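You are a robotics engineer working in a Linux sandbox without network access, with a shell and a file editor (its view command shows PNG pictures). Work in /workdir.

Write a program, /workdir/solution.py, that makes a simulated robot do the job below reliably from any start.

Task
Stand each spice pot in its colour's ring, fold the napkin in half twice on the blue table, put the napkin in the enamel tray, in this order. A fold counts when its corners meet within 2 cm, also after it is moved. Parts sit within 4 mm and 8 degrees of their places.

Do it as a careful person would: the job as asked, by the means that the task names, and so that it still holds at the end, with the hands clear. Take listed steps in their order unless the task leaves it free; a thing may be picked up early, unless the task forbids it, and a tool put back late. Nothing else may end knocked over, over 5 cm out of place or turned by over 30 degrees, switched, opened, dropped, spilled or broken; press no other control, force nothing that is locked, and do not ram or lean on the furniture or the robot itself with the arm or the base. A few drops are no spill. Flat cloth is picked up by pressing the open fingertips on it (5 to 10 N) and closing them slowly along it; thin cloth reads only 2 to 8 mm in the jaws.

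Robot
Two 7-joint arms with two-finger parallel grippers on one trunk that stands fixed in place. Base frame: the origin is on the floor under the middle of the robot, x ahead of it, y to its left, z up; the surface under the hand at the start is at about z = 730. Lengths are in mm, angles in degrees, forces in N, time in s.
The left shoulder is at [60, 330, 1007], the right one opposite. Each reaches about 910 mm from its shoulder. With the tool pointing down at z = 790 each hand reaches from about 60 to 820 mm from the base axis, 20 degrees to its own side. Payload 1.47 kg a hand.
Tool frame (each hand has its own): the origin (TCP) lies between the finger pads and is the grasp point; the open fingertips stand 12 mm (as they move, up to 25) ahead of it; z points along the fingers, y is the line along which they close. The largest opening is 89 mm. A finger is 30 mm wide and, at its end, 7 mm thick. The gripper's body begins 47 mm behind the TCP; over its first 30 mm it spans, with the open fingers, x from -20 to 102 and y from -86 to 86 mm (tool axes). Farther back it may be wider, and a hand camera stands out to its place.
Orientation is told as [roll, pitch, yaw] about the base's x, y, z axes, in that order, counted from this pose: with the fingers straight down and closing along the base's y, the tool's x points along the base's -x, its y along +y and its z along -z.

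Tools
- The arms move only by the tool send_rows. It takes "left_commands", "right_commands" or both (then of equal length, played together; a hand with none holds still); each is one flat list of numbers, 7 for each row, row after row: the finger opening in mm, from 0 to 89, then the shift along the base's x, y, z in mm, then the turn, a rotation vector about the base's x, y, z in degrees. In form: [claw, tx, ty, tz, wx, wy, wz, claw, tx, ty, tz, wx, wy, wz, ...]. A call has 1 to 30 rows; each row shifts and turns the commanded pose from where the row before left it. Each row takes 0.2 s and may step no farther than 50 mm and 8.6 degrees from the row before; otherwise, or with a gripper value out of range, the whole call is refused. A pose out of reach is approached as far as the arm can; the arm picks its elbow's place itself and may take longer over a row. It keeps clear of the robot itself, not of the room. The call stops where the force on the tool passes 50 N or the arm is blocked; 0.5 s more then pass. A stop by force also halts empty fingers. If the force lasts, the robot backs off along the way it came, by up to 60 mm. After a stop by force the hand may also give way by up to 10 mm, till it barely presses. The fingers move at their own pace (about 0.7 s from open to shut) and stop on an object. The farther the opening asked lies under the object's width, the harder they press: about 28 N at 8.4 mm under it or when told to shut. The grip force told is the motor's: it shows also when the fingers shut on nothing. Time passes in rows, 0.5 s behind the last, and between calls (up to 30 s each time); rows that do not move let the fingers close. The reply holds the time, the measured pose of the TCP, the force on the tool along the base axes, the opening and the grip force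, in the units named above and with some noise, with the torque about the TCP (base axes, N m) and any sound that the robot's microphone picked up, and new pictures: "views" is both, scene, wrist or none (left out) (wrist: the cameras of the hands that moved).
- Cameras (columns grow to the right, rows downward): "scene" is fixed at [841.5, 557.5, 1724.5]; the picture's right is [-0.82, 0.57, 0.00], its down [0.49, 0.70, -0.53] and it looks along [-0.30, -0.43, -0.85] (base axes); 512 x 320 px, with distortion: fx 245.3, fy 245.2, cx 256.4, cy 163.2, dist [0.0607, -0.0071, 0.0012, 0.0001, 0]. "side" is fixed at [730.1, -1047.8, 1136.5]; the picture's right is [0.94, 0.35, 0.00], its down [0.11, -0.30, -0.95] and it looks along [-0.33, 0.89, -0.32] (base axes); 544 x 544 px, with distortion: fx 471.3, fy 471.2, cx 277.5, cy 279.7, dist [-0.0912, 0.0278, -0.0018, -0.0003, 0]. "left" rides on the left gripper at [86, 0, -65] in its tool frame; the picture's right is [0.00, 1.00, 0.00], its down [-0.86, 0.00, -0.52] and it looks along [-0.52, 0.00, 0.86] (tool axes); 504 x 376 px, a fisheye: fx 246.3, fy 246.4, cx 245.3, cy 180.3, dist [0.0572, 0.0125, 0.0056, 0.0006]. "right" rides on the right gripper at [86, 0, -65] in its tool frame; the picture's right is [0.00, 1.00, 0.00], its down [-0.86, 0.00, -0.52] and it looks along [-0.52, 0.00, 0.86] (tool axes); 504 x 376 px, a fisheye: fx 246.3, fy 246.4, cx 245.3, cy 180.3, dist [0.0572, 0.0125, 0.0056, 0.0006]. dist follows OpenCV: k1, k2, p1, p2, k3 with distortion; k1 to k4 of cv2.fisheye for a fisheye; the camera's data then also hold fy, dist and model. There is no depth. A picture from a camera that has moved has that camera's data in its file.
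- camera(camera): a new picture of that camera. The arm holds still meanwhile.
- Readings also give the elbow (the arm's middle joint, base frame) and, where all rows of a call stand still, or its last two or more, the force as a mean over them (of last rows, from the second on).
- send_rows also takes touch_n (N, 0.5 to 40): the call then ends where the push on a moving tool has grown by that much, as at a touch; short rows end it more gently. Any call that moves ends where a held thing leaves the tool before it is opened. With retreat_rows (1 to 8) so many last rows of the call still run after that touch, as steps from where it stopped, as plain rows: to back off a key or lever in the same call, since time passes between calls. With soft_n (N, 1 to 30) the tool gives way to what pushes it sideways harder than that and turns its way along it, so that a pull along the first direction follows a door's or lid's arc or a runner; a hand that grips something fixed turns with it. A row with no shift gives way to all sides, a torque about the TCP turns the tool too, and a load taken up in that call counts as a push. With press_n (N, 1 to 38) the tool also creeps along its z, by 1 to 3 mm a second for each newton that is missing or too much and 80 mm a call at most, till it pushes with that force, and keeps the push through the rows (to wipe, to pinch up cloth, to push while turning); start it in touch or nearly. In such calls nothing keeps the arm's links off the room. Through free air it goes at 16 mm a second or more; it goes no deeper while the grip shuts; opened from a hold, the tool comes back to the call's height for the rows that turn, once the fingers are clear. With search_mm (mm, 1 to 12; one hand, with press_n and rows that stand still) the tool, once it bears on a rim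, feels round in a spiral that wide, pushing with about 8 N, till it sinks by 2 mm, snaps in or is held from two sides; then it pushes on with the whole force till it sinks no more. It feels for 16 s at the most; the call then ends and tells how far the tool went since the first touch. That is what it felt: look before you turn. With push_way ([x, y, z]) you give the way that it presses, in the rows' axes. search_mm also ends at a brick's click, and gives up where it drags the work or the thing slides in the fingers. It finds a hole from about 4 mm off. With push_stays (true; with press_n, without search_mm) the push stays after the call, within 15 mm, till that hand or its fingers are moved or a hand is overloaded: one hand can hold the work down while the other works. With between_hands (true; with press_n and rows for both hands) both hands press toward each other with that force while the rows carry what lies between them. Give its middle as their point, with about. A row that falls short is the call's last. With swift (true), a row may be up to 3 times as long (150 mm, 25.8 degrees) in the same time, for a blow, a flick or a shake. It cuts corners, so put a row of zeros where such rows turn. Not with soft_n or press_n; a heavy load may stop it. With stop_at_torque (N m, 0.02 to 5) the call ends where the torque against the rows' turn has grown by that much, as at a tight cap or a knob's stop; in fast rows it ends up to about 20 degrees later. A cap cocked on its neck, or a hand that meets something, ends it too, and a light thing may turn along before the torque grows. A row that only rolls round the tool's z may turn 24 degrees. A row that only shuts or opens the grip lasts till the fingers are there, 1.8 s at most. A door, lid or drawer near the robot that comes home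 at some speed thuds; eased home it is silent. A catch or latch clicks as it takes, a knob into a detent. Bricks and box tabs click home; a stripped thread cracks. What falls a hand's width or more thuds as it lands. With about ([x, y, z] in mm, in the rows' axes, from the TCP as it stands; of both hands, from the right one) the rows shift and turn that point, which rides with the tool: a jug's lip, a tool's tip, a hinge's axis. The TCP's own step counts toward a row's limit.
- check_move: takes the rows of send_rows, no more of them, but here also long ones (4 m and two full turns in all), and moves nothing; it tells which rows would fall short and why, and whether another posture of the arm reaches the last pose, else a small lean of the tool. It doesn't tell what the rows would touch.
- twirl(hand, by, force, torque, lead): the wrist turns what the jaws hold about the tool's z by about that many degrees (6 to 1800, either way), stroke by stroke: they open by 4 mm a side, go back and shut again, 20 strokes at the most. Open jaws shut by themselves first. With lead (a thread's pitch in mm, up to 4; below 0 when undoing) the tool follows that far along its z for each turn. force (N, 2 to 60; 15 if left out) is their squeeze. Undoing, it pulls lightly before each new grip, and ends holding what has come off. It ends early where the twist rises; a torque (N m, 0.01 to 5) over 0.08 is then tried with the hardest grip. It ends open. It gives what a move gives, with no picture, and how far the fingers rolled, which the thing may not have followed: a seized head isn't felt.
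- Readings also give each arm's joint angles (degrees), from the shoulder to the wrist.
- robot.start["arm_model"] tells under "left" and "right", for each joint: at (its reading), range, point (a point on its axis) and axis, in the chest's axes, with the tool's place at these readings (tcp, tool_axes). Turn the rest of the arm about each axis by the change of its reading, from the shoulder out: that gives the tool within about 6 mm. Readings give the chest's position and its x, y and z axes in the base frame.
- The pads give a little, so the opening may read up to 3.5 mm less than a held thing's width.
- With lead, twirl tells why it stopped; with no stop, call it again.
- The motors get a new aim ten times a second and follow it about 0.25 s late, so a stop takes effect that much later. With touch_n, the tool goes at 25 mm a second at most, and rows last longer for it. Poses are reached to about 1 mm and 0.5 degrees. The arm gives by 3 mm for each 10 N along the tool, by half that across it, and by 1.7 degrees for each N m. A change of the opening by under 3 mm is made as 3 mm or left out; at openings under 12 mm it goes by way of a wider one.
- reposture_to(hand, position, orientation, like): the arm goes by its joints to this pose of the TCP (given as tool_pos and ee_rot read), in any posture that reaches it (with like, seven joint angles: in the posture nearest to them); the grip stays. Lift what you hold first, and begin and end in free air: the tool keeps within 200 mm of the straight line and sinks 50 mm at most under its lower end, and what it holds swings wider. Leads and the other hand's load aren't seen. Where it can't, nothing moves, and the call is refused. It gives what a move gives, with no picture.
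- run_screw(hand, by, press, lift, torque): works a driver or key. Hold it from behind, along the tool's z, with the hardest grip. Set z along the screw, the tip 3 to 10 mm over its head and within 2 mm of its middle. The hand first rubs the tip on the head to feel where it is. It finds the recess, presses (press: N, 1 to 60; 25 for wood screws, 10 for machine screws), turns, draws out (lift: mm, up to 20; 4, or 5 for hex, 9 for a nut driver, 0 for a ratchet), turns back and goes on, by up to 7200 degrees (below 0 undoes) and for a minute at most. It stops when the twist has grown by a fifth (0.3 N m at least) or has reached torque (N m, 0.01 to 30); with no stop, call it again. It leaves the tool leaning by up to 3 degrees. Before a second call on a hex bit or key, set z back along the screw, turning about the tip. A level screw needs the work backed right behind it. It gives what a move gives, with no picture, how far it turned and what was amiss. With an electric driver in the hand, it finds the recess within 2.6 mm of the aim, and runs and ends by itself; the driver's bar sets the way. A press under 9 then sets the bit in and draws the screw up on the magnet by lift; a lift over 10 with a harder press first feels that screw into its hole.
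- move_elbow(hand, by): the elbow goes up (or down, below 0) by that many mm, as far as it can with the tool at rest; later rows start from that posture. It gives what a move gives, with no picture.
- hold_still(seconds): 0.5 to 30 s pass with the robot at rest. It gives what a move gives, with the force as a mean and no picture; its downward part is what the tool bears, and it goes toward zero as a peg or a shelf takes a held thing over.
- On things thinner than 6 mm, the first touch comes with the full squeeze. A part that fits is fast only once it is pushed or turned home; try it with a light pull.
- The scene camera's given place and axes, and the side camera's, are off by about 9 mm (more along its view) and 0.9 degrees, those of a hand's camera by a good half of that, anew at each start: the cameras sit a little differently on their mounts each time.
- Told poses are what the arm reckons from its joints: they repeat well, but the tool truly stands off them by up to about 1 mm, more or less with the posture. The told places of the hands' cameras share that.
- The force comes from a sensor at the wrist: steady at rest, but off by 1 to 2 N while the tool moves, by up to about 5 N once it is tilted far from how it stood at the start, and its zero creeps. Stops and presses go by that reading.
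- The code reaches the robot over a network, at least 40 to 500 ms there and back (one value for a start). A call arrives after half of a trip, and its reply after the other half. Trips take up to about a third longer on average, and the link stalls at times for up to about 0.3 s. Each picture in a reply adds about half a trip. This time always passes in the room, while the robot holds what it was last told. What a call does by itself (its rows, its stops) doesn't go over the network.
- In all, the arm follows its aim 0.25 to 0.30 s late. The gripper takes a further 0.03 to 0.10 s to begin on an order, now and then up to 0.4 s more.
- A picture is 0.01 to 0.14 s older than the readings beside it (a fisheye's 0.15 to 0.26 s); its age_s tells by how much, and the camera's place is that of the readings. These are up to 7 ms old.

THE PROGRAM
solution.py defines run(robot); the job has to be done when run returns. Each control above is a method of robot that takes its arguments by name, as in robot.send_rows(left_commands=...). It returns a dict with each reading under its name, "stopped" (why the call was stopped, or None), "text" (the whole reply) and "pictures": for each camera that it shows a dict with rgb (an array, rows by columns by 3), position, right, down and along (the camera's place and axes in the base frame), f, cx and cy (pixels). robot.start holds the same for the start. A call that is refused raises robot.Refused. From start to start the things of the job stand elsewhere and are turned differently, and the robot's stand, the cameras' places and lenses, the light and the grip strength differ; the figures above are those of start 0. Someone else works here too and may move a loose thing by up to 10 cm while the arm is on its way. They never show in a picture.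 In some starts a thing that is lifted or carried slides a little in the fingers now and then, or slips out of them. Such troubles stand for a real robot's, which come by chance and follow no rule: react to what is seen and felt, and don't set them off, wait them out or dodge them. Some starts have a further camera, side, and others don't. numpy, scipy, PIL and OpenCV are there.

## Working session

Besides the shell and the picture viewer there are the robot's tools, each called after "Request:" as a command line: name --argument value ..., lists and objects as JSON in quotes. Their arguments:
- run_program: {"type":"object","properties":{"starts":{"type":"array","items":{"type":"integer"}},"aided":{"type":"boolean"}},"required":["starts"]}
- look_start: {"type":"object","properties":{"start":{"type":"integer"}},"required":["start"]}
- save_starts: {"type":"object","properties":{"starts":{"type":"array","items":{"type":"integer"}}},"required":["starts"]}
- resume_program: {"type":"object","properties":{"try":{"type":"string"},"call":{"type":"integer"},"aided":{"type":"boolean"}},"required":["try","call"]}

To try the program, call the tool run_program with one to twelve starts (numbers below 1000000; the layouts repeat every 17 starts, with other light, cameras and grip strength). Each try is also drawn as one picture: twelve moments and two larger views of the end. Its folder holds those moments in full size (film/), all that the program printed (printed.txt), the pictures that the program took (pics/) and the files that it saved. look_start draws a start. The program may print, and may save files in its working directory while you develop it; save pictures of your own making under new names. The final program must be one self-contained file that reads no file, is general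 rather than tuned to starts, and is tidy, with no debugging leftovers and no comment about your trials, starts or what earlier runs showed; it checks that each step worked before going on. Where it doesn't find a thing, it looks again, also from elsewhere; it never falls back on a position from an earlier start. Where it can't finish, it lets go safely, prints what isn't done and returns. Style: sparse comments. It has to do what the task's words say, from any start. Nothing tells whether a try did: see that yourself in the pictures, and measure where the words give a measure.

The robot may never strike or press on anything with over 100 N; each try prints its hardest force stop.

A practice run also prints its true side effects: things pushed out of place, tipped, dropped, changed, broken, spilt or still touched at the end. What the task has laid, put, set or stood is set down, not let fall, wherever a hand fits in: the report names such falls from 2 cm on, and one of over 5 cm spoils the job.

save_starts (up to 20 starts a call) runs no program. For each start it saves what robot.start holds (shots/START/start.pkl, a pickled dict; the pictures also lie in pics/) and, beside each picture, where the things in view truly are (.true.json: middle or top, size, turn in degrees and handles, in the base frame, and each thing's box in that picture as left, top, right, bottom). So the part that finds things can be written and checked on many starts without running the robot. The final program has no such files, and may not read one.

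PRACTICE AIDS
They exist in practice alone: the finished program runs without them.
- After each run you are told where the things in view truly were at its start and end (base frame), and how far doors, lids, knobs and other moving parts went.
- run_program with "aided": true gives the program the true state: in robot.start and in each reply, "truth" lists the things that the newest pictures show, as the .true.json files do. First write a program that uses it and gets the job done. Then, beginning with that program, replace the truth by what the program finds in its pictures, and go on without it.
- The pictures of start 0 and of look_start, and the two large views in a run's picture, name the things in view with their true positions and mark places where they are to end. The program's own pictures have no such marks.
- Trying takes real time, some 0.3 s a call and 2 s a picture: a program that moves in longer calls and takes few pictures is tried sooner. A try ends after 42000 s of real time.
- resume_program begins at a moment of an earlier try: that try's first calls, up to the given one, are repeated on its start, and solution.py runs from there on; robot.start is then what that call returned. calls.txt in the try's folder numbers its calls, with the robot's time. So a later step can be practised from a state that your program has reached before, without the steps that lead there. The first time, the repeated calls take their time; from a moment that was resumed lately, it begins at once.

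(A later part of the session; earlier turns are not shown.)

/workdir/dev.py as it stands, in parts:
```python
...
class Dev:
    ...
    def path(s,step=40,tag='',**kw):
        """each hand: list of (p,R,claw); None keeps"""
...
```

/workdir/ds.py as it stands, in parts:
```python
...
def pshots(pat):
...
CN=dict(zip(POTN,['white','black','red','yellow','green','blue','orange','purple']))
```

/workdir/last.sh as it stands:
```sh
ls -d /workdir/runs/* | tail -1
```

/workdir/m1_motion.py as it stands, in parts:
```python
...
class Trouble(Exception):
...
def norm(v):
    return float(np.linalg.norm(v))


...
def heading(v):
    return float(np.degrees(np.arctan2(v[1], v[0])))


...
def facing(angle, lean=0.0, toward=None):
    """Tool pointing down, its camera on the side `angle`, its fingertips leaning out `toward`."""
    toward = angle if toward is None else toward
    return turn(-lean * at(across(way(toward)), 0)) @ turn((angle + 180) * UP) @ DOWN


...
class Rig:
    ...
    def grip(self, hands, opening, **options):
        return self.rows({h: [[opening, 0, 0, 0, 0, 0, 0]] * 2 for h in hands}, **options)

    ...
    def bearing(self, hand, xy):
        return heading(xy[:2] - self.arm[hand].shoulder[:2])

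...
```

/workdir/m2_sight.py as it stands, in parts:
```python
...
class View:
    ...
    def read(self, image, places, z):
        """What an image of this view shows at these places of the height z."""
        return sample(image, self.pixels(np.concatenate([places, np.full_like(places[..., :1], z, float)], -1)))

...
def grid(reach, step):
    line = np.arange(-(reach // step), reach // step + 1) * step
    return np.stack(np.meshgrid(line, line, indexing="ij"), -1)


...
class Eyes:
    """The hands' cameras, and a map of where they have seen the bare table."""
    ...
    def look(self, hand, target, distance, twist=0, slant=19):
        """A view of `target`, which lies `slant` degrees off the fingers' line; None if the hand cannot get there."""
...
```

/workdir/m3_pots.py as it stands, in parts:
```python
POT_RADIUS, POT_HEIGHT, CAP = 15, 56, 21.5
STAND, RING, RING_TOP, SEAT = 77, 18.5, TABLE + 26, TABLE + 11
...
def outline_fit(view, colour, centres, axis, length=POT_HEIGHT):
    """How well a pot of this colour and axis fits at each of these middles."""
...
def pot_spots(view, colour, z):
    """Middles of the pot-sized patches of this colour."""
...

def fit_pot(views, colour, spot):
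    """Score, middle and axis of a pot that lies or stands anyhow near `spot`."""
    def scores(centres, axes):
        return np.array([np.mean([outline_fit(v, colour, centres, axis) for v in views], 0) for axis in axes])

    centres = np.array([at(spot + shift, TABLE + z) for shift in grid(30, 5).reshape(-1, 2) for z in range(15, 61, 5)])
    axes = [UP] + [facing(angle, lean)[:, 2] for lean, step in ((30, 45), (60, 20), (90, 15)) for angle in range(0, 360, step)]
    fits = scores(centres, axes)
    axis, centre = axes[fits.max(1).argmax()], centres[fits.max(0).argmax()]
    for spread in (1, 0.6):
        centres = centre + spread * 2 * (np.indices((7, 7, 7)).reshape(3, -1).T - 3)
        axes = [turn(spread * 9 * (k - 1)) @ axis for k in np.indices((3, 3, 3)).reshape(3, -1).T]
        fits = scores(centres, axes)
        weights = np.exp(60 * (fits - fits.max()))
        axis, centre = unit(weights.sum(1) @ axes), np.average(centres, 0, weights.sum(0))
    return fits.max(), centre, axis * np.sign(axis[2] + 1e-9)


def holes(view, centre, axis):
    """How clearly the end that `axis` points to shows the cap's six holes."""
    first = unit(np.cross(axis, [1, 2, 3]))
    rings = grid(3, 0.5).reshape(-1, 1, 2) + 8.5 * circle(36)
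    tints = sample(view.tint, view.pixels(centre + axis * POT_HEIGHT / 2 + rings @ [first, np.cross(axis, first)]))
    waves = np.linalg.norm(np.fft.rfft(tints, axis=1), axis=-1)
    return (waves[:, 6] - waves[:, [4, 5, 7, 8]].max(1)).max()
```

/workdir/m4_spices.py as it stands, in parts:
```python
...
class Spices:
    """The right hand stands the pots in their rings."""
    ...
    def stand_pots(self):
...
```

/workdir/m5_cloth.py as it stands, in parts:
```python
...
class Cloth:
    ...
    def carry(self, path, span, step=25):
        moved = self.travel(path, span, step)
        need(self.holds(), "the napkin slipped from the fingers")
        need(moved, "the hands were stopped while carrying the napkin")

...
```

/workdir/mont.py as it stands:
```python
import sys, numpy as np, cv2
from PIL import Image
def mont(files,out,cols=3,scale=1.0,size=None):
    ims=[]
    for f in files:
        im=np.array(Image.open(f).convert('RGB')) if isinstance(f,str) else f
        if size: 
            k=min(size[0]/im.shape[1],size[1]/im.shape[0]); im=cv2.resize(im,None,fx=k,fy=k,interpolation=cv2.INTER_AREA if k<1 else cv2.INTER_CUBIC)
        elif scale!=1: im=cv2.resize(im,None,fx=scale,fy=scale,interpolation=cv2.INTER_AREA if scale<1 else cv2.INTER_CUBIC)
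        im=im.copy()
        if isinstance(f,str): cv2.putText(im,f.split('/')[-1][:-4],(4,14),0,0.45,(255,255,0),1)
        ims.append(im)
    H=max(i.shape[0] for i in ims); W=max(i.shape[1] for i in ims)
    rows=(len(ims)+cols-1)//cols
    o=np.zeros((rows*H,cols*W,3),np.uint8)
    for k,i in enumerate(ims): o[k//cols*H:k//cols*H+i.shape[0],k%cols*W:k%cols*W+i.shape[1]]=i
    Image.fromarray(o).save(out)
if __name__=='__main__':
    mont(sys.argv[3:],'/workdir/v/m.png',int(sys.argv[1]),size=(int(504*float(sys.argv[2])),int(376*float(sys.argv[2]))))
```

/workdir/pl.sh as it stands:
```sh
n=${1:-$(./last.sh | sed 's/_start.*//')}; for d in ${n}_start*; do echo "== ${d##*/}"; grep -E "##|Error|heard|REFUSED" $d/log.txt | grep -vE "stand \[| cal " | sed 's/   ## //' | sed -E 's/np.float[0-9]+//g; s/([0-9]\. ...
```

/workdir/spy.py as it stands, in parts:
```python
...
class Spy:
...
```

```bash
cd /workdir; ./pl.sh
```

```text
== 080_start201
--- purple p 0.79 0.44 b 0.83 2.0 d 10.89 wiggled 0.70 s 1.0 1.2 --- black p 0.84 0.46 b 0.84 2.2 d 1.10 s 0.72 2.1 --- blue p 0.78 0.5 b 0.82 1.7 d 0.70 s 0.96 2.7 --- green p 0.93 0.43 b 0.75 1.2 TROUBLE the green pot is not in the fingers --- green located green 0.54 [ 684.8 -609.6 765.2] [-0.03, 0.12, 0.99] 2 TROUBLE the green pot is not in the fingers --- green hint 0.75 [ 679.1 -600.2 745. ] located green 0.84 [ 678.8 -600. 745.8] [-0.64, 0.77, 0.02] 2 located green 0.79 [420. -26.9 748.4] [0.64, -0.69, 0.34] 2 located green 0.81 [431.5 -24.2 747.9] [-0.56, 0.75, 0.35] 2 located green 0.79 [421.1 -27.3 748.8] [-0.56, 0.74, 0.38] 2 located green 0.79 [423.5 -29.3 748.4] [-0.56, 0.74, 0.37] 2 located green 0.81 [417.3 -27.7 747.8] [0.65, -0.7, 0.31] 2 TROUBLE the green pot could not be stood up --- red p 0.75 0.49 b 0.81 1.2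 d 1.89 s 1.0 0.8 --- orange p 0.75 0.43 b 0.74 0.1 d 1.39 s 0.92 1.4 --- white p 0.87 0.44 b 0.42 2.4 d 0.89 s 0.66 2.2 --- yellow p 0.75 0.46 b 0.71 0.7 TROUBLE a pot was lost on its way --- yellow hint 0.74 [ 476.1 -506.8 745. ] located yellow 0.81 [ 476.7 -508.4 748. ] [0.41, 0.85, 0.34] 2 located yellow 0.81 [ 468. -564.8 748.4] [0.52, 0.78, 0.35] 2 located yellow 0.8 [ 470. -562.3 747.9] [-0.41, -0.85, 0.34] 2 TROUBLE the yellow pot is not in the fingers --- yellow hint 0.78 [ 456.2 -618.2 745. ] located yellow 0.78 [ 456.4 -618.3 748.9] [-0.29, -0.91, 0.31] 2 located yellow 0.82 [ 465.7 -567.9 748. ] [0.52, 0.78, 0.34] 2 located yellow 0.81 [ 468.1 -567.6 748.6] [0.51, 0.79, 0.35] 2 located yellow 0.81 [ 464.8 -567.3 748.4] [0.53, 0.78, 0.34] 2 located yellow 0.81 [ 470.3 -565.8 748.1] [0.52, 0.78, 0.34] 2 located yellow 0.81 [ 467.8 -566.4 748.7] [0.49, 0.8, 0.35] 2 TROUBLE the yellow pot could not be stood up --- green located green 0.8 [422.2 -36. 749. ] [-0.54, 0.75, 0.38] 2 located green 0.8 [422. -29.9 747.8] [-0.58, 0.74, 0.34] 2 located green 0.79 [423.1 -29.6 748.2] [-0.57, 0.75, 0.34] 2  > heard: thud TROUBLE the green pot is not in the fingers --- yellow located yellow 0.82 [ 466.3 -563.8 747.4] [-0.41, -0.86, 0.32] 2 located yellow 0.8 [ 462.5 -571.8 749.8] [0.5, 0.79, 0.37] 2 located yellow 0.81 [ 469.6 -565.1 748.4] [-0.44, -0.83, 0.33] 2 located yellow 0.81 [ 466.1 -571. 747.6] [-0.43, -0.83, 0.35] 2 located yellow 0.82 [ 463.5 -572.9 748.5] [0.52, 0.78, 0.34] 2 located yellow 0.81 [ 466.1 -566.3 748.9] [0.5, 0.79, 0.35] 2 TROUBLE the yellow pot could not be stood up --- green hint 0.82 [350.3 87.5 745. ] locat

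== 080_start203
--- purple p 0.97 0.42 b 0.86 1.1 d 1.10 s 0.89 3.1 --- black p 0.76 0.46 b 0.92 0.5 d 0.39 s 0.84 1.7 --- blue p 0.84 0.44 b 0.89 1.6 d 1.70 s 1.0 1.7 --- green p 0.76 0.45 b 0.88 1.0 d 4.0 s 0.96 2.2 --- red p 0.75 0.45 b 0.85 0.9 d 1.39 s 1.0 1.5 --- orange p 0.74 0.5 b 0.69 1.1 d 0.60 s 0.99 2.7 --- white p 0.77 0.4 b 0.24 0.9 TROUBLE the white pot is not in the fingers --- white located white 0 None None 2 hint 0.99 [ 413. -619.2 745. ] located white 0.89 [ 414.9 -619.3 748.1] [-0.45, -0.85, 0.28] 2 located white 0.83 [388.7 2.2 748.7] [0.72, -0.61, 0.32] 2 located white 0.79 [390.9 5.6 756.1] [0.67, -0.55, 0.5] 2 located white 0.76 [385.3 13.8 761.9] [0.65, -0.52, 0.56] 2 TROUBLE the white pot is not in the fingers --- white hint 0.76 [379.4 13.5 745. ] located white 0.84 [384.2 13.8 752. ] [-0.63, 0.61, 0.49] 2 located white 0.8 [390.8 6.2 752.8] [0.68, -0.57, 0.45] 2 located white 0.78 [392. 7.2 756.2] [0.65, -0.56, 0.5] 2 TROUBLE the white pot is not in the fingers --- yellow p 0.77 0.44 b 0.87 1.1 d 0.20 s 0.97 1.7 --- white hint 0.75 [275.5 -36. 745. ] located white 0.79 [281.9 -37.8 751.6] [-0.75, 0.49, 0.44] 2 located white 0.8 [389.1 4.9 748.5] [0.71, -0.63, 0.33] 2 located white 0.81 [393.1 1.3 748. ] [0.71, -0.63, 0.32] 2 located white 0.7 [397.8 1.7 761.6] [0.65, -0.55, 0.53] 2 TROUBLE the white pot is not in the fingers --- white hint 0.78 [395.7 7. 745. ] located white 0.79 [395.5 7.4 748.8] [0.75, -0.56, 0.35] 2 located white 0.79 [390.8 4.3 749.5] [0.69, -0.62, 0.38] 2 located white 0.75 [396.8 3.5 756.8] [0.66, -0.58, 0.47] 2  > heard: thud, thud TROUBLE the white pot is not in the fingers --- white hint 0.78 [358.9 -40.2 745. ] located white 0.82 [362.3 -42.5 748.4] [-0.76, 0.55, 0.35] 2 located white 0.84 [385.9 6.9 746.9] [0.7, -0.71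, 0.1] 2 ends [((0.37), -45.30, array([385. , 8.1, 745. ])), ((0.02), 134.69, array([387.9, 6. , 745. ]))] located white 0.72 [398.2 -6.3 758.6] [0.01, 0.0, 1.0] 2 p 0.73 0.39 b 0.39 1.2 d 1.20 s 0.73 1.0 

== 080_start205
--- purple p 0.79 0.43 b 0.87 1.9 d 1.29 s 1.0 2.1 --- black p 0.81 0.44 b 0.91 0.9 d 1.10 s 0.71 2.3 --- blue p 0.78 0.44 b 0.63 1.4 d 0.20 s 1.0 1.4 --- green p 0.76 0.45 b 0.85 1.8 d 0.89 s 0.94 2.0 --- red p 0.76 0.45 b 0.84 0.8 d 1.0 s 1.0 1.8 --- orange p 0.75 0.45 b 0.68 2.4 d 1.10 s 0.87 1.4 --- white p 0.85 0.43 b 0.41 2.2 d 1.0 s 0.7 2.3 --- yellow p 0.76 0.43 b 0.79 1.1 d 1.0 s 1.0 1.2 

== 080_start207
--- purple p 0.8 0.44 b 0.86 1.1 d 1.29 s 0.96 1.1 --- black p 0.8 0.47 b 0.88 1.6 d 12.10 wiggled 12.0 s 0.78 2.5 --- blue p 0.85 0.44 b 0.86 1.3 d 2.5 s 1.0 2.2 --- green p 0.74 0.45 b 0.82 1.5 d 1.20 s 0.97 2.9 --- red p 0.76 0.48 b 0.81 0.9 d 14.10 wiggled 14.10 s 0.99 0.2 --- orange p 0.76 0.44 b 0.83 0.5 d 0.60 s 0.99 1.1 --- white p 0.77 0.42 b 0.38 2.0 d 0.89 s 0.68 1.2 --- yellow p 0.75 0.44 b 0.81 0.9 d 1.5 s 0.96 1.0 
```

```bash
cd /workdir; python3 - <<'E'
s=open('m3_pots.py').read()
a=s.index('def fit_pot('); b=s.index('def holes(')
s=s[:a]+'''def fit_pot(views, colour, spot):
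    """Score, middle and axis of a pot near `spot`: flat or upright on the table, or else anyhow on something."""
    def fit(spot, reach, step, lean, angle, floors):
        axis = -facing(angle, lean)[:, 2]
        rise = POT_HEIGHT / 2 * axis[2] + POT_RADIUS * norm(axis[:2])
        centres = np.vstack([np.insert(spot[:2] + grid(reach, step).reshape(-1, 2), 2, floor + rise, 1) for floor in floors])
        scores = np.mean([outline_fit(view, colour, centres, axis) for view in views], 0)
        centre = np.average(centres, 0, np.exp(100 * (scores - scores.max())))
        return scores.max() - 0.12 * (floors[0] > TABLE), centre, axis, lean, angle, floors

    raised = range(SEAT, TABLE + 47, 5)
    poses = [(0, 0, [TABLE]), (0, 0, raised)] + [(90, a, floors) for a in range(0, 180, 15) for floors in ([TABLE], raised)]
    poses += [(lean, angle, raised) for lean in (35, 65) for angle in range(0, 360, 24)]
    _, centre, _, lean, angle, floors = max((fit(spot, 30, 4, *pose) for pose in poses), key=lambda f: f[0])
    fits = [fit(centre, 5, 1, lean, angle + twist, floors) for twist in range(-15, 16, 3)]
    weights = np.exp([50 * f[0] for f in fits])
    return max(f[0] for f in fits), *(np.average([f[k] for f in fits], 0, weights) for k in (1, 2))


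'''+s[b:]
open('m3_pots.py','w').write(s)
E
cat > t9.py <<'E'
from ds import *
t0=time.time()
for run in ('080_start201','080_start203'):
    log=open(f'runs/{run}/log.txt').read().split('\n'); cams=[]; jobs=[]
    for l in log:
        m=re.match(r'(\d+) camera',l)
        if m: cams.append(int(m[1]))
        m=re.search(r'## located (\w+)',l)
        if m: jobs.append((m[1],cams[-2:]))
    sh={n:(V,T) for name,n,h,V,gap,tcp,T in pshots('runs/'+run)}
    inv={c:k for k,c in CN.items()}
    for c,ns in jobs[:4]+jobs[7:11]+jobs[-4:]:
        views=[sh[n][0]() for n in ns]; t=sh[ns[1]][1][inv[c]+' pot']; t1=sh[ns[0]][1][inv[c]+' pot']; tc=np.array(t['centre'])
        spots=[s for s in pot_spots(views[0],c,TABLE+35) if norm(s-tc[:2])<110]
        f=max([fit_pot(views,c,s) for s in spots[:4]],key=lambda f:f[0],default=None)
        if f: print(c,len(spots),round(f[0],2),f[1]-tc,round(f[2][2],2),round(heading(f[2])%180),'true',tc,t['tilt'],t['yaw']%180,'moved',norm(tc-t1['centre']))
print(time.time()-t0)
E
python3 t9.py
```

```text
green 2 0.67 [-1.3  0.2 -0. ] 0.0 134 true [ 676. -601.  745.] 90 43.0 moved 0.0
green 2 0.83 [-0.3 -0.   0. ] 0.0 130 true [ 679. -600.  745.] 90 39.0 moved 0.0
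green 2 0.75 [-0.2 -0.3 -0. ] 0.0 130 true [420. -27. 745.] 90 40.0 moved 0.0
green 2 0.76 [ 0.9 -0.8 -0. ] 0.0 129 true [430. -23. 745.] 90 40.0 moved 0.0
yellow 2 0.78 [-0.1 -0.5  0. ] -0.0 68 true [ 477. -507.  745.] 90 158.0 moved 0.0
yellow 2 0.78 [-0.8 -0.8  0. ] -0.0 59 true [ 469. -563.  745.] 90 150.0 moved 0.0
yellow 2 0.77 [-0.  -0.9  0. ] -0.0 61 true [ 469. -562.  745.] 90 151.0 moved 0.0
yellow 2 0.77 [0.1 0.2 0. ] 0.0 71 true [ 456. -618.  745.] 90 161.0 moved 0.0
yellow 2 0.76 [-0.3 -0.1  0. ] 0.0 58 true [ 467. -567.  745.] 90 148.0 moved 0.0
yellow 2 0.78 [ 0.  -0.3  0. ] -0.0 60 true [ 467. -565.  745.] 90 150.0 moved 0.0
yellow 2 0.78 [-0.5 -0.3  0. ] -0.0 60 true [ 470. -562.  745.] 90 150.0 moved 0.0
yellow 2 0.78 [ 0.  -0.4  0. ] -0.0 59 true [ 465. -574.  745.] 90 150.0 moved 0.0
white 1 0.82 [-1.4 -0.9  0. ] -0.0 60 true [ 415. -619.  745.] 90 150.0 moved 0.0
white 1 0.9 [-0.3  0.  -0. ] -0.0 60 true [ 415. -619.  745.] 90 150.0 moved 0.0
white 1 0.82 [-0.9  0.  -0. ] 0.0 136 true [390.   1. 745.] 90 47.0 moved 0.0
white 1 0.83 [-0.2 -0.8 -0. ] 0.0 135 true [390.   5. 745.] 90 45.0 moved 0.0
white 1 0.82 [-0.  -0.3  0. ] 0.0 133 true [391.   6. 745.] 90 44.0 moved 0.0
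white 1 0.79 [-0.2 -0.6 -0. ] 0.0 153 true [279. -37. 745.] 90 62.0 moved 0.0
white 1 0.8 [-0.6 -0.4  0. ] 0.0 135 true [390.   4. 745.] 90 45.0 moved 0.0
white 1 0.8 [-0.2 -1.1  0. ] 0.0 135 true [394.   1. 745.] 90 45.0 moved 0.0
white 1 0.79 [-0.5 -1.1  0. ] 0.0 134 true [395.   4. 745.] 90 44.0 moved 0.0
white 1 0.82 [ 0.4 -1.   0. ] 0.0 149 true [360. -41. 745.] 90 59.0 moved 0.0
white 1 0.82 [-0.2 -0.2  0. ] 0.0 133 true [386.   7. 745.] 90 43.0 moved 0.0
white 1 0.71 [ 0.1 -0.2 -0. ] 1.0 0 true [398.  -6. 758.] 0 77.0 moved 0.0
17.43325924873352
```

```bash
cd /workdir; cat > solution.py <<'E'
import sys,os; sys.path.insert(0,'/workdir')
from spy import *
def run(robot):
    S=Spy(robot); g=Rig(S); e=Eyes(g); sp=Spices(g,e); n=int(os.getcwd().split('start')[-1])
    if n>=300:
        rng=np.random.default_rng(n); drop=set(rng.choice(list(COLOURS),2,replace=False)); lower=sp.lower; put=sp.put
        def bad(colour,lean):
            if colour in drop:
                drop.discard(colour); p=sp.stand[:2]+rng.uniform(-60,60,2); sp.carry(p,g.bearing('right',p),lean); g.grip(['right'],50); print('   ## DROP'); raise Trouble('dropped')
            put(colour,lean)
        sp.put=bad
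    rows=g.rows
    def lim(*a,**k):
        assert S.n<520,'too long'
        return rows(*a,**k)
    g.rows=lim
    sp.stand_pots()
    e.look('right',at(sp.stand,TABLE),260,0,8)
E
```

```text
(no output)
```

Request:
run_program --starts '[201,203,301,302,303,304,305,306]' --aided true

```text
start 201: the program ran to its end; ended at 428 s after 253 calls; force stops 0; side effects: none; picture: runs/081_start201/film.png
truly, at the start (base frame, mm): spice stand middle [465.0, -260.0, 743.0], turned 150.0 degrees; salt pot middle [462.0, -659.0, 758.0], turned -158.0 degrees; pepper pot middle [386.0, -478.0, 758.0], turned -132.0 degrees; chilli pot middle [533.0, -596.0, 758.0], turned -97.0 degrees; turmeric pot middle [460.0, -597.0, 758.0], turned 39.0 degrees; coriander pot middle [786.0, -590.0, 758.0], turned 30.0 degrees; cumin pot middle [587.0, -623.0, 758.0], turned 132.0 degrees; ginger pot middle [628.0, -682.0, 758.0], turned 129.0 degrees; cloves pot middle [640.0, -557.0, 758.0], turned 179.0 degrees; napkin middle [691.0, 187.0, 749.0], its own corners [[624.0, 290.0, 735.0], [571.0, 88.0, 735.0], [738.0, 64.0, 735.0], [799.0, 276.0, 735.0]], 39% lying open; blue table top [690.0, -105.0, 730.0], turned -90.0 degrees; linen tray top [693.0, 186.0, 734.0], turned -98.0 degrees; inner sleeve middle [520.0, -815.0, 767.0], turned 0.0 degrees; folded teal t-shirt middle [828.0, -412.0, 761.0], turned -89.0 degrees; folded teal t-shirt middle [839.0, -419.0, 740.0], turned -91.0 degrees
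truly, at the end (base frame, mm): spice stand middle [465.0, -260.0, 743.0], turned 149.0 degrees; salt pot middle [419.0, -233.0, 770.0], turned -43.0 degrees; pepper pot middle [415.0, -279.0, 770.0], turned -177.0 degrees; chilli pot middle [448.0, -311.0, 770.0], turned -85.0 degrees; turmeric pot middle [495.0, -306.0, 770.0], turned 108.0 degrees; coriander pot middle [519.0, -265.0, 770.0], turned 135.0 degrees; cumin pot middle [503.0, -220.0, 770.0], turned -177.0 degrees; ginger pot middle [458.0, -206.0, 770.0], turned 164.0 degrees; cloves pot middle [465.0, -260.0, 770.0], turned -161.0 degrees; napkin middle [691.0, 187.0, 749.0], its own corners [[624.0, 290.0, 735.0], [571.0, 88.0, 735.0], [738.0, 64.0, 735.0], [799.0, 276.0, 735.0]], 39% lying open; blue table top [690.0, -105.0, 730.0], turned -90.0 degrees; linen tray top [693.0, 186.0, 734.0], turned -98.0 degrees; door lever middle [9.0, 682.0, 1021.0], turned to -0.0 degrees (shut 0.0, open 40.0); yellow t-shirt middle [780.0, -97.0, 763.0], its own corners (two of the hem, then the upper outer ends) [[727.0, -176.0, 732.0], [707.0, -1.0, 735.0], [775.0, -30.0, 731.0], [783.0, -119.0, 731.0]], the middle of its top edge [797.0, -33.0, 732.0], 18% lying open
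truly, parts that move: door lever turns from 0 (shut) to 40 (open) degrees: -0 at the start, -0 to -0 on the way, -0 at the end

start 203: the program ran to its end; ended at 278 s after 174 calls; force stops 0; side effects: none; picture: runs/081_start203/film.png
truly, at the start (base frame, mm): spice stand middle [515.0, -252.0, 743.0], turned -7.0 degrees; salt pot middle [471.0, -522.0, 758.0], turned 3.0 degrees; pepper pot middle [625.0, -544.0, 758.0], turned 117.0 degrees; chilli pot middle [393.0, -359.0, 758.0], turned -164.0 degrees; turmeric pot middle [545.0, -506.0, 758.0], turned -131.0 degrees; coriander pot middle [652.0, -609.0, 758.0], turned 18.0 degrees; cumin pot middle [405.0, -569.0, 758.0], turned -68.0 degrees; ginger pot middle [550.0, -565.0, 758.0], turned 7.0 degrees; cloves pot middle [822.0, -533.0, 758.0], turned 72.0 degrees; napkin middle [525.0, 279.0, 749.0], its own corners [[441.0, 368.0, 735.0], [423.0, 161.0, 735.0], [593.0, 166.0, 735.0], [615.0, 386.0, 735.0]], 39% lying open; blue table top [640.0, -55.0, 730.0], turned -90.0 degrees; linen tray top [527.0, 278.0, 734.0], turned -88.0 degrees; enamel tray middle [527.0, 278.0, 742.0], turned -88.0 degrees; yellow t-shirt middle [730.0, -47.0, 763.0], its own corners (two of the hem, then the upper outer ends) [[677.0, -126.0, 732.0], [657.0, 49.0, 735.0], [725.0, 20.0, 731.0], [733.0, -69.0, 731.0]], the middle of its top edge [747.0, 17.0, 732.0], 18% lying open; folded teal t-shirt middle [778.0, -362.0, 761.0], turned -89.0 degrees
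truly, at the end (base frame, mm): spice stand middle [515.0, -252.0, 743.0], turned -7.0 degrees; salt pot middle [569.0, -259.0, 770.0], turned 111.0 degrees; pepper pot middle [554.0, -214.0, 770.0], turned 91.0 degrees; chilli pot middle [510.0, -199.0, 770.0], turned -153.0 degrees; turmeric pot middle [471.0, -223.0, 770.0], turned -54.0 degrees; coriander pot middle [464.0, -270.0, 770.0], turned -27.0 degrees; cumin pot middle [497.0, -303.0, 770.0], turned -48.0 degrees; ginger pot middle [544.0, -298.0, 770.0], turned 94.0 degrees; cloves pot middle [516.0, -252.0, 770.0], turned 97.0 degrees; napkin middle [525.0, 279.0, 749.0], its own corners [[441.0, 368.0, 735.0], [423.0, 161.0, 735.0], [593.0, 166.0, 735.0], [615.0, 386.0, 735.0]], 39% lying open; blue table top [640.0, -55.0, 730.0], turned -90.0 degrees; linen tray top [527.0, 278.0, 734.0], turned -88.0 degrees; enamel tray middle [527.0, 278.0, 742.0], turned -88.0 degrees; folded teal t-shirt middle [778.0, -362.0, 761.0], turned -89.0 degrees; yellow t-shirt middle [730.0, -47.0, 763.0], its own corners (two of the hem, then the upper outer ends) [[677.0, -126.0, 732.0], [657.0, 49.0, 735.0], [725.0, 20.0, 731.0], [733.0, -69.0, 731.0]], the middle of its top edge [747.0, 17.0, 732.0], 18% lying open; folded teal t-shirt middle [789.0, -369.0, 740.0], turned -91.0 degrees

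start 301: the program ran to its end; ended at 498 s after 327 calls; force stops 0; side effects: none; picture: runs/081_start301/film.png
truly, at the start (base frame, mm): spice stand middle [512.0, -254.0, 743.0], turned 102.0 degrees; salt pot middle [549.0, -406.0, 758.0], turned 82.0 degrees; pepper pot middle [543.0, -460.0, 758.0], turned 177.0 degrees; chilli pot middle [603.0, -410.0, 758.0], turned 174.0 degrees; turmeric pot middle [553.0, -550.0, 758.0], turned 121.0 degrees; coriander pot middle [692.0, -162.0, 758.0], turned -168.0 degrees; cumin pot middle [686.0, -345.0, 758.0], turned 179.0 degrees; ginger pot middle [694.0, -509.0, 758.0], turned 121.0 degrees; cloves pot middle [712.0, -441.0, 758.0], turned 38.0 degrees; napkin middle [657.0, 420.0, 749.0], its own corners [[624.0, 538.0, 735.0], [513.0, 362.0, 735.0], [665.0, 288.0, 735.0], [787.0, 473.0, 735.0]], 39% lying open; blue table top [740.0, 45.0, 730.0], turned -90.0 degrees; linen tray top [659.0, 418.0, 734.0], turned -116.0 degrees; folded teal t-shirt middle [878.0, -262.0, 761.0], turned -89.0 degrees; inner sleeve middle [570.0, -665.0, 767.0], turned 0.0 degrees; folded teal t-shirt middle [889.0, -269.0, 740.0], turned -91.0 degrees
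truly, at the end (base frame, mm): spice stand middle [512.0, -254.0, 743.0], turned 102.0 degrees; salt pot middle [500.0, -201.0, 770.0], turned 102.0 degrees; pepper pot middle [463.0, -231.0, 770.0], turned -34.0 degrees; chilli pot middle [463.0, -278.0, 770.0], turned 118.0 degrees; turmeric pot middle [500.0, -306.0, 770.0], turned 162.0 degrees; coriander pot middle [544.0, -297.0, 770.0], turned 68.0 degrees; cumin pot middle [566.0, -256.0, 770.0], turned -90.0 degrees; ginger pot middle [545.0, -212.0, 770.0], turned 97.0 degrees; cloves pot middle [512.0, -255.0, 770.0], turned 57.0 degrees; napkin middle [657.0, 420.0, 749.0], its own corners [[624.0, 538.0, 735.0], [513.0, 362.0, 735.0], [665.0, 288.0, 735.0], [787.0, 473.0, 735.0]], 39% lying open; blue table top [740.0, 45.0, 730.0], turned -90.0 degrees; linen tray top [659.0, 418.0, 734.0], turned -116.0 degrees; enamel tray middle [659.0, 418.0, 742.0], turned -116.0 degrees; inner sleeve middle [570.0, -665.0, 767.0], turned 0.0 degrees; folded teal t-shirt middle [878.0, -262.0, 761.0], turned -89.0 degrees

start 302: the program crashed; ended at 762 s after 517 calls; force stops 0; side effects: sp salt on the floor; picture: runs/081_start302/film.png
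truly, at the start (base frame, mm): spice stand middle [417.0, -263.0, 743.0], turned -81.0 degrees; salt pot middle [539.0, -377.0, 758.0], turned 176.0 degrees; pepper pot middle [856.0, -465.0, 758.0], turned 2.0 degrees; chilli pot middle [788.0, -598.0, 758.0], turned 139.0 degrees; turmeric pot middle [568.0, -492.0, 758.0], turned 66.0 degrees; coriander pot middle [636.0, -505.0, 758.0], turned 23.0 degrees; cumin pot middle [630.0, -433.0, 758.0], turned 44.0 degrees; ginger pot middle [567.0, -432.0, 758.0], turned -78.0 degrees; cloves pot middle [570.0, -147.0, 758.0], turned -159.0 degrees; napkin middle [519.0, 296.0, 749.0], its own corners [[436.0, 386.0, 735.0], [416.0, 179.0, 735.0], [586.0, 182.0, 735.0], [610.0, 402.0, 735.0]], 39% lying open; blue table top [690.0, -5.0, 730.0], turned -90.0 degrees; linen tray top [521.0, 295.0, 734.0], turned -88.0 degrees; enamel tray middle [521.0, 295.0, 742.0], turned -88.0 degrees; yellow t-shirt middle [780.0, 3.0, 763.0], its own corners (two of the hem, then the upper outer ends) [[727.0, -76.0, 732.0], [707.0, 99.0, 735.0], [775.0, 70.0, 731.0], [783.0, -19.0, 731.0]], the middle of its top edge [797.0, 67.0, 732.0], 18% lying open
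truly, at the end (base frame, mm): spice stand middle [419.0, -263.0, 743.0], turned -80.0 degrees; salt pot middle [-20.0, -265.0, 15.0], turned -81.0 degrees; pepper pot middle [466.0, -291.0, 770.0], turned 129.0 degrees; chilli pot middle [468.0, -242.0, 770.0], turned 93.0 degrees; turmeric pot middle [433.0, -211.0, 770.0], turned 42.0 degrees; coriander pot middle [387.0, -219.0, 770.0], turned 76.0 degrees; cumin pot middle [364.0, -261.0, 770.0], turned 127.0 degrees; ginger pot middle [382.0, -304.0, 770.0], turned -86.0 degrees; cloves pot middle [417.0, -263.0, 770.0], turned -167.0 degrees; napkin middle [519.0, 296.0, 749.0], its own corners [[436.0, 386.0, 735.0], [416.0, 179.0, 735.0], [586.0, 182.0, 735.0], [610.0, 402.0, 735.0]], 39% lying open; blue table top [690.0, -5.0, 730.0], turned -90.0 degrees; linen tray top [521.0, 295.0, 734.0], turned -88.0 degrees; enamel tray middle [521.0, 295.0, 742.0], turned -88.0 degrees; folded teal t-shirt middle [828.0, -312.0, 761.0], turned -89.0 degrees; folded teal t-shirt middle [839.0, -319.0, 740.0], turned -91.0 degrees
Traceback (most recent call last):
  File "solution.py", line 17, in run
    sp.stand_pots()
    ~~~~~~~~~~~~~^^
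  File "lib", line 859, in stand_pots
  File "lib", line 71, in need
spy.Trouble: not in their rings: white

start 303: the program crashed; ended at 935 s after 521 calls; force stops 0; side effects: none; picture: runs/081_start303/film.png
truly, at the start (base frame, mm): spice stand middle [465.0, -260.0, 743.0], turned 150.0 degrees; salt pot middle [462.0, -659.0, 758.0], turned -158.0 degrees; pepper pot middle [386.0, -478.0, 758.0], turned -132.0 degrees; chilli pot middle [533.0, -596.0, 758.0], turned -97.0 degrees; turmeric pot middle [460.0, -597.0, 758.0], turned 39.0 degrees; coriander pot middle [786.0, -590.0, 758.0], turned 30.0 degrees; cumin pot middle [587.0, -623.0, 758.0], turned 132.0 degrees; ginger pot middle [628.0, -682.0, 758.0], turned 129.0 degrees; cloves pot middle [640.0, -557.0, 758.0], turned 179.0 degrees; napkin middle [691.0, 187.0, 749.0], its own corners [[624.0, 290.0, 735.0], [571.0, 88.0, 735.0], [738.0, 64.0, 735.0], [799.0, 276.0, 735.0]], 39% lying open; blue table top [690.0, -105.0, 730.0], turned -90.0 degrees; linen tray top [693.0, 186.0, 734.0], turned -98.0 degrees; enamel tray middle [693.0, 186.0, 742.0], turned -98.0 degrees; folded teal t-shirt middle [828.0, -412.0, 761.0], turned -89.0 degrees; folded teal t-shirt middle [839.0, -419.0, 740.0], turned -91.0 degrees
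truly, at the end (base frame, mm): spice stand middle [467.0, -257.0, 743.0], turned 150.0 degrees; salt pot middle [420.0, -231.0, 770.0], turned -44.0 degrees; pepper pot middle [415.0, -277.0, 770.0], turned 33.0 degrees; chilli pot middle [451.0, -309.0, 770.0], turned -174.0 degrees; turmeric pot middle [610.0, -523.0, 745.0], turned -55.0 degrees; coriander pot middle [521.0, -262.0, 770.0], turned 135.0 degrees; cumin pot middle [498.0, -288.0, 771.0], turned 56.0 degrees; ginger pot middle [457.0, -204.0, 770.0], turned 168.0 degrees; cloves pot middle [466.0, -256.0, 770.0], turned -135.0 degrees; napkin middle [691.0, 187.0, 749.0], its own corners [[624.0, 290.0, 735.0], [571.0, 88.0, 735.0], [738.0, 64.0, 735.0], [799.0, 276.0, 735.0]], 39% lying open; blue table top [690.0, -105.0, 730.0], turned -90.0 degrees; linen tray top [693.0, 186.0, 734.0], turned -98.0 degrees; folded teal t-shirt middle [828.0, -412.0, 761.0], turned -89.0 degrees; folded teal t-shirt middle [839.0, -419.0, 740.0], turned -91.0 degrees; inner sleeve middle [520.0, -815.0, 767.0], turned 0.0 degrees; outer sleeve middle [630.0, -845.0, 764.0], turned 0.0 degrees
truly, parts that move: door lever turns from 0 (shut) to 40 (open) degrees: -0 at the start, -0 to -0 on the way, -0 at the end
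Traceback (most recent call last):
  File "solution.py", line 17, in run
    sp.stand_pots()
    ~~~~~~~~~~~~~^^
  File "lib", line 849, in stand_pots
  File "lib", line 815, in recover
  File "lib", line 734, in locate
  File "lib", line 734, in <genexpr>
  File "lib", line 348, in look
  File "lib", line 194, in fly
  File "lib", line 211, in rise
  File "lib", line 169, in move
  File "lib", line 169, in <genexpr>
  File "solution.py", line 14, in lim
    assert S.n<520,'too long'
           ^^^^^^^
AssertionError: too long

start 304: the program crashed; ended at 765 s after 521 calls; force stops 0; side effects: none; picture: runs/081_start304/film.png
truly, at the start (base frame, mm): spice stand middle [650.0, -391.0, 743.0], turned -77.0 degrees; salt pot middle [413.0, -524.0, 758.0], turned 95.0 degrees; pepper pot middle [519.0, -329.0, 758.0], turned -123.0 degrees; chilli pot middle [714.0, -636.0, 758.0], turned 126.0 degrees; turmeric pot middle [543.0, -541.0, 758.0], turned 133.0 degrees; coriander pot middle [630.0, -660.0, 758.0], turned -19.0 degrees; cumin pot middle [616.0, -544.0, 758.0], turned 2.0 degrees; ginger pot middle [800.0, -594.0, 758.0], turned -154.0 degrees; cloves pot middle [716.0, -559.0, 758.0], turned 58.0 degrees; napkin middle [636.0, 306.0, 749.0], its own corners [[569.0, 408.0, 735.0], [516.0, 207.0, 735.0], [684.0, 183.0, 735.0], [744.0, 395.0, 735.0]], 39% lying open; blue table top [740.0, -55.0, 730.0], turned -90.0 degrees; linen tray top [638.0, 304.0, 734.0], turned -98.0 degrees; inner sleeve middle [570.0, -765.0, 767.0], turned 0.0 degrees
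truly, at the end (base frame, mm): spice stand middle [650.0, -392.0, 743.0], turned -78.0 degrees; salt pot middle [661.0, -446.0, 770.0], turned 137.0 degrees; pepper pot middle [699.0, -417.0, 770.0], turned -54.0 degrees; chilli pot middle [703.0, -368.0, 772.0], turned -95.0 degrees; turmeric pot middle [662.0, -339.0, 770.0], turned 135.0 degrees; coriander pot middle [617.0, -350.0, 770.0], turned 79.0 degrees; cumin pot middle [596.0, -390.0, 770.0], turned -67.0 degrees; ginger pot middle [675.0, -380.0, 771.0], turned -160.0 degrees; cloves pot middle [648.0, -393.0, 771.0], turned 102.0 degrees; napkin middle [636.0, 306.0, 749.0], its own corners [[569.0, 408.0, 735.0], [516.0, 207.0, 735.0], [684.0, 183.0, 735.0], [744.0, 395.0, 735.0]], 39% lying open; blue table top [740.0, -55.0, 730.0], turned -90.0 degrees; linen tray top [638.0, 304.0, 734.0], turned -98.0 degrees; folded teal t-shirt middle [878.0, -362.0, 761.0], turned -89.0 degrees; folded teal t-shirt middle [889.0, -369.0, 740.0], turned -91.0 degrees; inner sleeve middle [570.0, -765.0, 767.0], turned 0.0 degrees; outer sleeve middle [680.0, -795.0, 764.0], turned 0.0 degrees
truly, parts that move: door lever turns from 0 (shut) to 40 (open) degrees: -0 at the start, -0 to -0 on the way, -0 at the end
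Traceback (most recent call last):
  File "solution.py", line 17, in run
    sp.stand_pots()
    ~~~~~~~~~~~~~^^
  File "lib", line 849, in stand_pots
  File "lib", line 815, in recover
  File "lib", line 733, in locate
  File "lib", line 728, in hints
  File "lib", line 600, in seek_stand
  File "lib", line 600, in <genexpr>
  File "lib", line 348, in look
  File "lib", line 194, in fly
  File "lib", line 211, in rise
  File "lib", line 169, in move
  File "lib", line 169, in <genexpr>
  File "solution.py", line 14, in lim
    assert S.n<520,'too long'
           ^^^^^^^
AssertionError: too long

start 305: the program crashed; ended at 573 s after 403 calls; force stops 0; side effects: none; picture: runs/081_start305/film.png
truly, at the start (base frame, mm): spice stand middle [515.0, -252.0, 743.0], turned -7.0 degrees; salt pot middle [471.0, -522.0, 758.0], turned 3.0 degrees; pepper pot middle [625.0, -544.0, 758.0], turned 117.0 degrees; chilli pot middle [393.0, -359.0, 758.0], turned -164.0 degrees; turmeric pot middle [545.0, -506.0, 758.0], turned -131.0 degrees; coriander pot middle [652.0, -609.0, 758.0], turned 18.0 degrees; cumin pot middle [405.0, -569.0, 758.0], turned -68.0 degrees; ginger pot middle [550.0, -565.0, 758.0], turned 7.0 degrees; cloves pot middle [822.0, -533.0, 758.0], turned 72.0 degrees; napkin middle [525.0, 279.0, 749.0], its own corners [[441.0, 368.0, 735.0], [423.0, 161.0, 735.0], [593.0, 166.0, 735.0], [615.0, 386.0, 735.0]], 39% lying open; blue table top [640.0, -55.0, 730.0], turned -90.0 degrees; linen tray top [527.0, 278.0, 734.0], turned -88.0 degrees; enamel tray middle [527.0, 278.0, 742.0], turned -88.0 degrees; inner sleeve middle [470.0, -765.0, 767.0], turned 0.0 degrees; yellow t-shirt middle [730.0, -47.0, 763.0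], its own corners (two of the hem, then the upper outer ends) [[677.0, -126.0, 732.0], [657.0, 49.0, 735.0], [725.0, 20.0, 731.0], [733.0, -69.0, 731.0]], the middle of its top edge [747.0, 17.0, 732.0], 18% lying open; flame spreader middle [455.0, -860.0, 743.0], turned 0.0 degrees
truly, at the end (base frame, mm): spice stand middle [514.0, -252.0, 743.0], turned -7.0 degrees; salt pot middle [567.0, -259.0, 770.0], turned 110.0 degrees; pepper pot middle [553.0, -215.0, 770.0], turned 91.0 degrees; chilli pot middle [509.0, -198.0, 770.0], turned -153.0 degrees; turmeric pot middle [469.0, -223.0, 770.0], turned -54.0 degrees; coriander pot middle [462.0, -270.0, 770.0], turned -21.0 degrees; cumin pot middle [182.0, 113.0, 61.0], turned -150.0 degrees; ginger pot middle [543.0, -297.0, 770.0], turned -47.0 degrees; cloves pot middle [516.0, -252.0, 770.0], turned 96.0 degrees; napkin middle [525.0, 279.0, 749.0], its own corners [[441.0, 368.0, 735.0], [423.0, 161.0, 735.0], [593.0, 166.0, 735.0], [615.0, 386.0, 735.0]], 39% lying open; blue table top [640.0, -55.0, 730.0], turned -90.0 degrees; linen tray top [527.0, 278.0, 734.0], turned -88.0 degrees; folded teal t-shirt middle [778.0, -362.0, 761.0], turned -89.0 degrees; folded teal t-shirt middle [789.0, -369.0, 740.0], turned -91.0 degrees; enamel tray middle [527.0, 278.0, 742.0], turned -88.0 degrees; yellow t-shirt middle [730.0, -47.0, 763.0], its own corners (two of the hem, then the upper outer ends) [[677.0, -126.0, 732.0], [657.0, 49.0, 735.0], [725.0, 20.0, 731.0], [733.0, -69.0, 731.0]], the middle of its top edge [747.0, 17.0, 732.0], 18% lying open
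Traceback (most recent call last):
  File "solution.py", line 17, in run
    sp.stand_pots()
    ~~~~~~~~~~~~~^^
  File "lib", line 859, in stand_pots
  File "lib", line 71, in need
spy.Trouble: not in their rings: blue

start 306: the program ran to its end; ended at 555 s after 359 calls; force stops 0; side effects: none; picture: runs/081_start306/film.png
truly, at the start (base frame, mm): spice stand middle [447.0, -171.0, 743.0], turned -123.0 degrees; salt pot middle [770.0, -473.0, 758.0], turned 158.0 degrees; pepper pot middle [609.0, -325.0, 758.0], turned -73.0 degrees; chilli pot middle [518.0, -535.0, 758.0], turned -17.0 degrees; turmeric pot middle [613.0, -380.0, 758.0], turned -84.0 degrees; coriander pot middle [519.0, -387.0, 758.0], turned -47.0 degrees; cumin pot middle [634.0, -497.0, 758.0], turned -143.0 degrees; ginger pot middle [623.0, -446.0, 758.0], turned 89.0 degrees; cloves pot middle [365.0, -483.0, 758.0], turned 134.0 degrees; napkin middle [670.0, 318.0, 749.0], its own corners [[560.0, 372.0, 735.0], [618.0, 172.0, 735.0], [775.0, 237.0, 735.0], [717.0, 450.0, 735.0]], 39% lying open; blue table top [640.0, -5.0, 730.0], turned -90.0 degrees; linen tray top [673.0, 318.0, 734.0], turned -67.0 degrees; yellow t-shirt middle [730.0, 3.0, 763.0], its own corners (two of the hem, then the upper outer ends) [[677.0, -76.0, 732.0], [657.0, 99.0, 735.0], [725.0, 70.0, 731.0], [733.0, -19.0, 731.0]], the middle of its top edge [747.0, 67.0, 732.0], 18% lying open; enamel tray middle [673.0, 318.0, 742.0], turned -67.0 degrees
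truly, at the end (base frame, mm): spice stand middle [447.0, -172.0, 743.0], turned -123.0 degrees; salt pot middle [417.0, -218.0, 770.0], turned 137.0 degrees; pepper pot middle [464.0, -224.0, 770.0], turned 5.0 degrees; chilli pot middle [498.0, -191.0, 770.0], turned 77.0 degrees; turmeric pot middle [493.0, -145.0, 770.0], turned -138.0 degrees; coriander pot middle [454.0, -119.0, 770.0], turned -46.0 degrees; cumin pot middle [408.0, -134.0, 770.0], turned -38.0 degrees; ginger pot middle [393.0, -178.0, 770.0], turned -61.0 degrees; cloves pot middle [446.0, -173.0, 770.0], turned 5.0 degrees; napkin middle [670.0, 318.0, 749.0], its own corners [[560.0, 372.0, 735.0], [618.0, 172.0, 735.0], [775.0, 237.0, 735.0], [717.0, 450.0, 735.0]], 39% lying open; blue table top [640.0, -5.0, 730.0], turned -90.0 degrees; linen tray top [673.0, 318.0, 734.0], turned -67.0 degrees; yellow t-shirt middle [730.0, 3.0, 763.0], its own corners (two of the hem, then the upper outer ends) [[677.0, -76.0, 732.0], [657.0, 99.0, 735.0], [725.0, 70.0, 731.0], [733.0, -19.0, 731.0]], the middle of its top edge [747.0, 67.0, 732.0], 18% lying open; folded teal t-shirt middle [778.0, -312.0, 761.0], turned -89.0 degrees; enamel tray middle [673.0, 318.0, 742.0], turned -67.0 degrees; folded teal t-shirt middle [789.0, -319.0, 740.0], turned -91.0 degrees
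```

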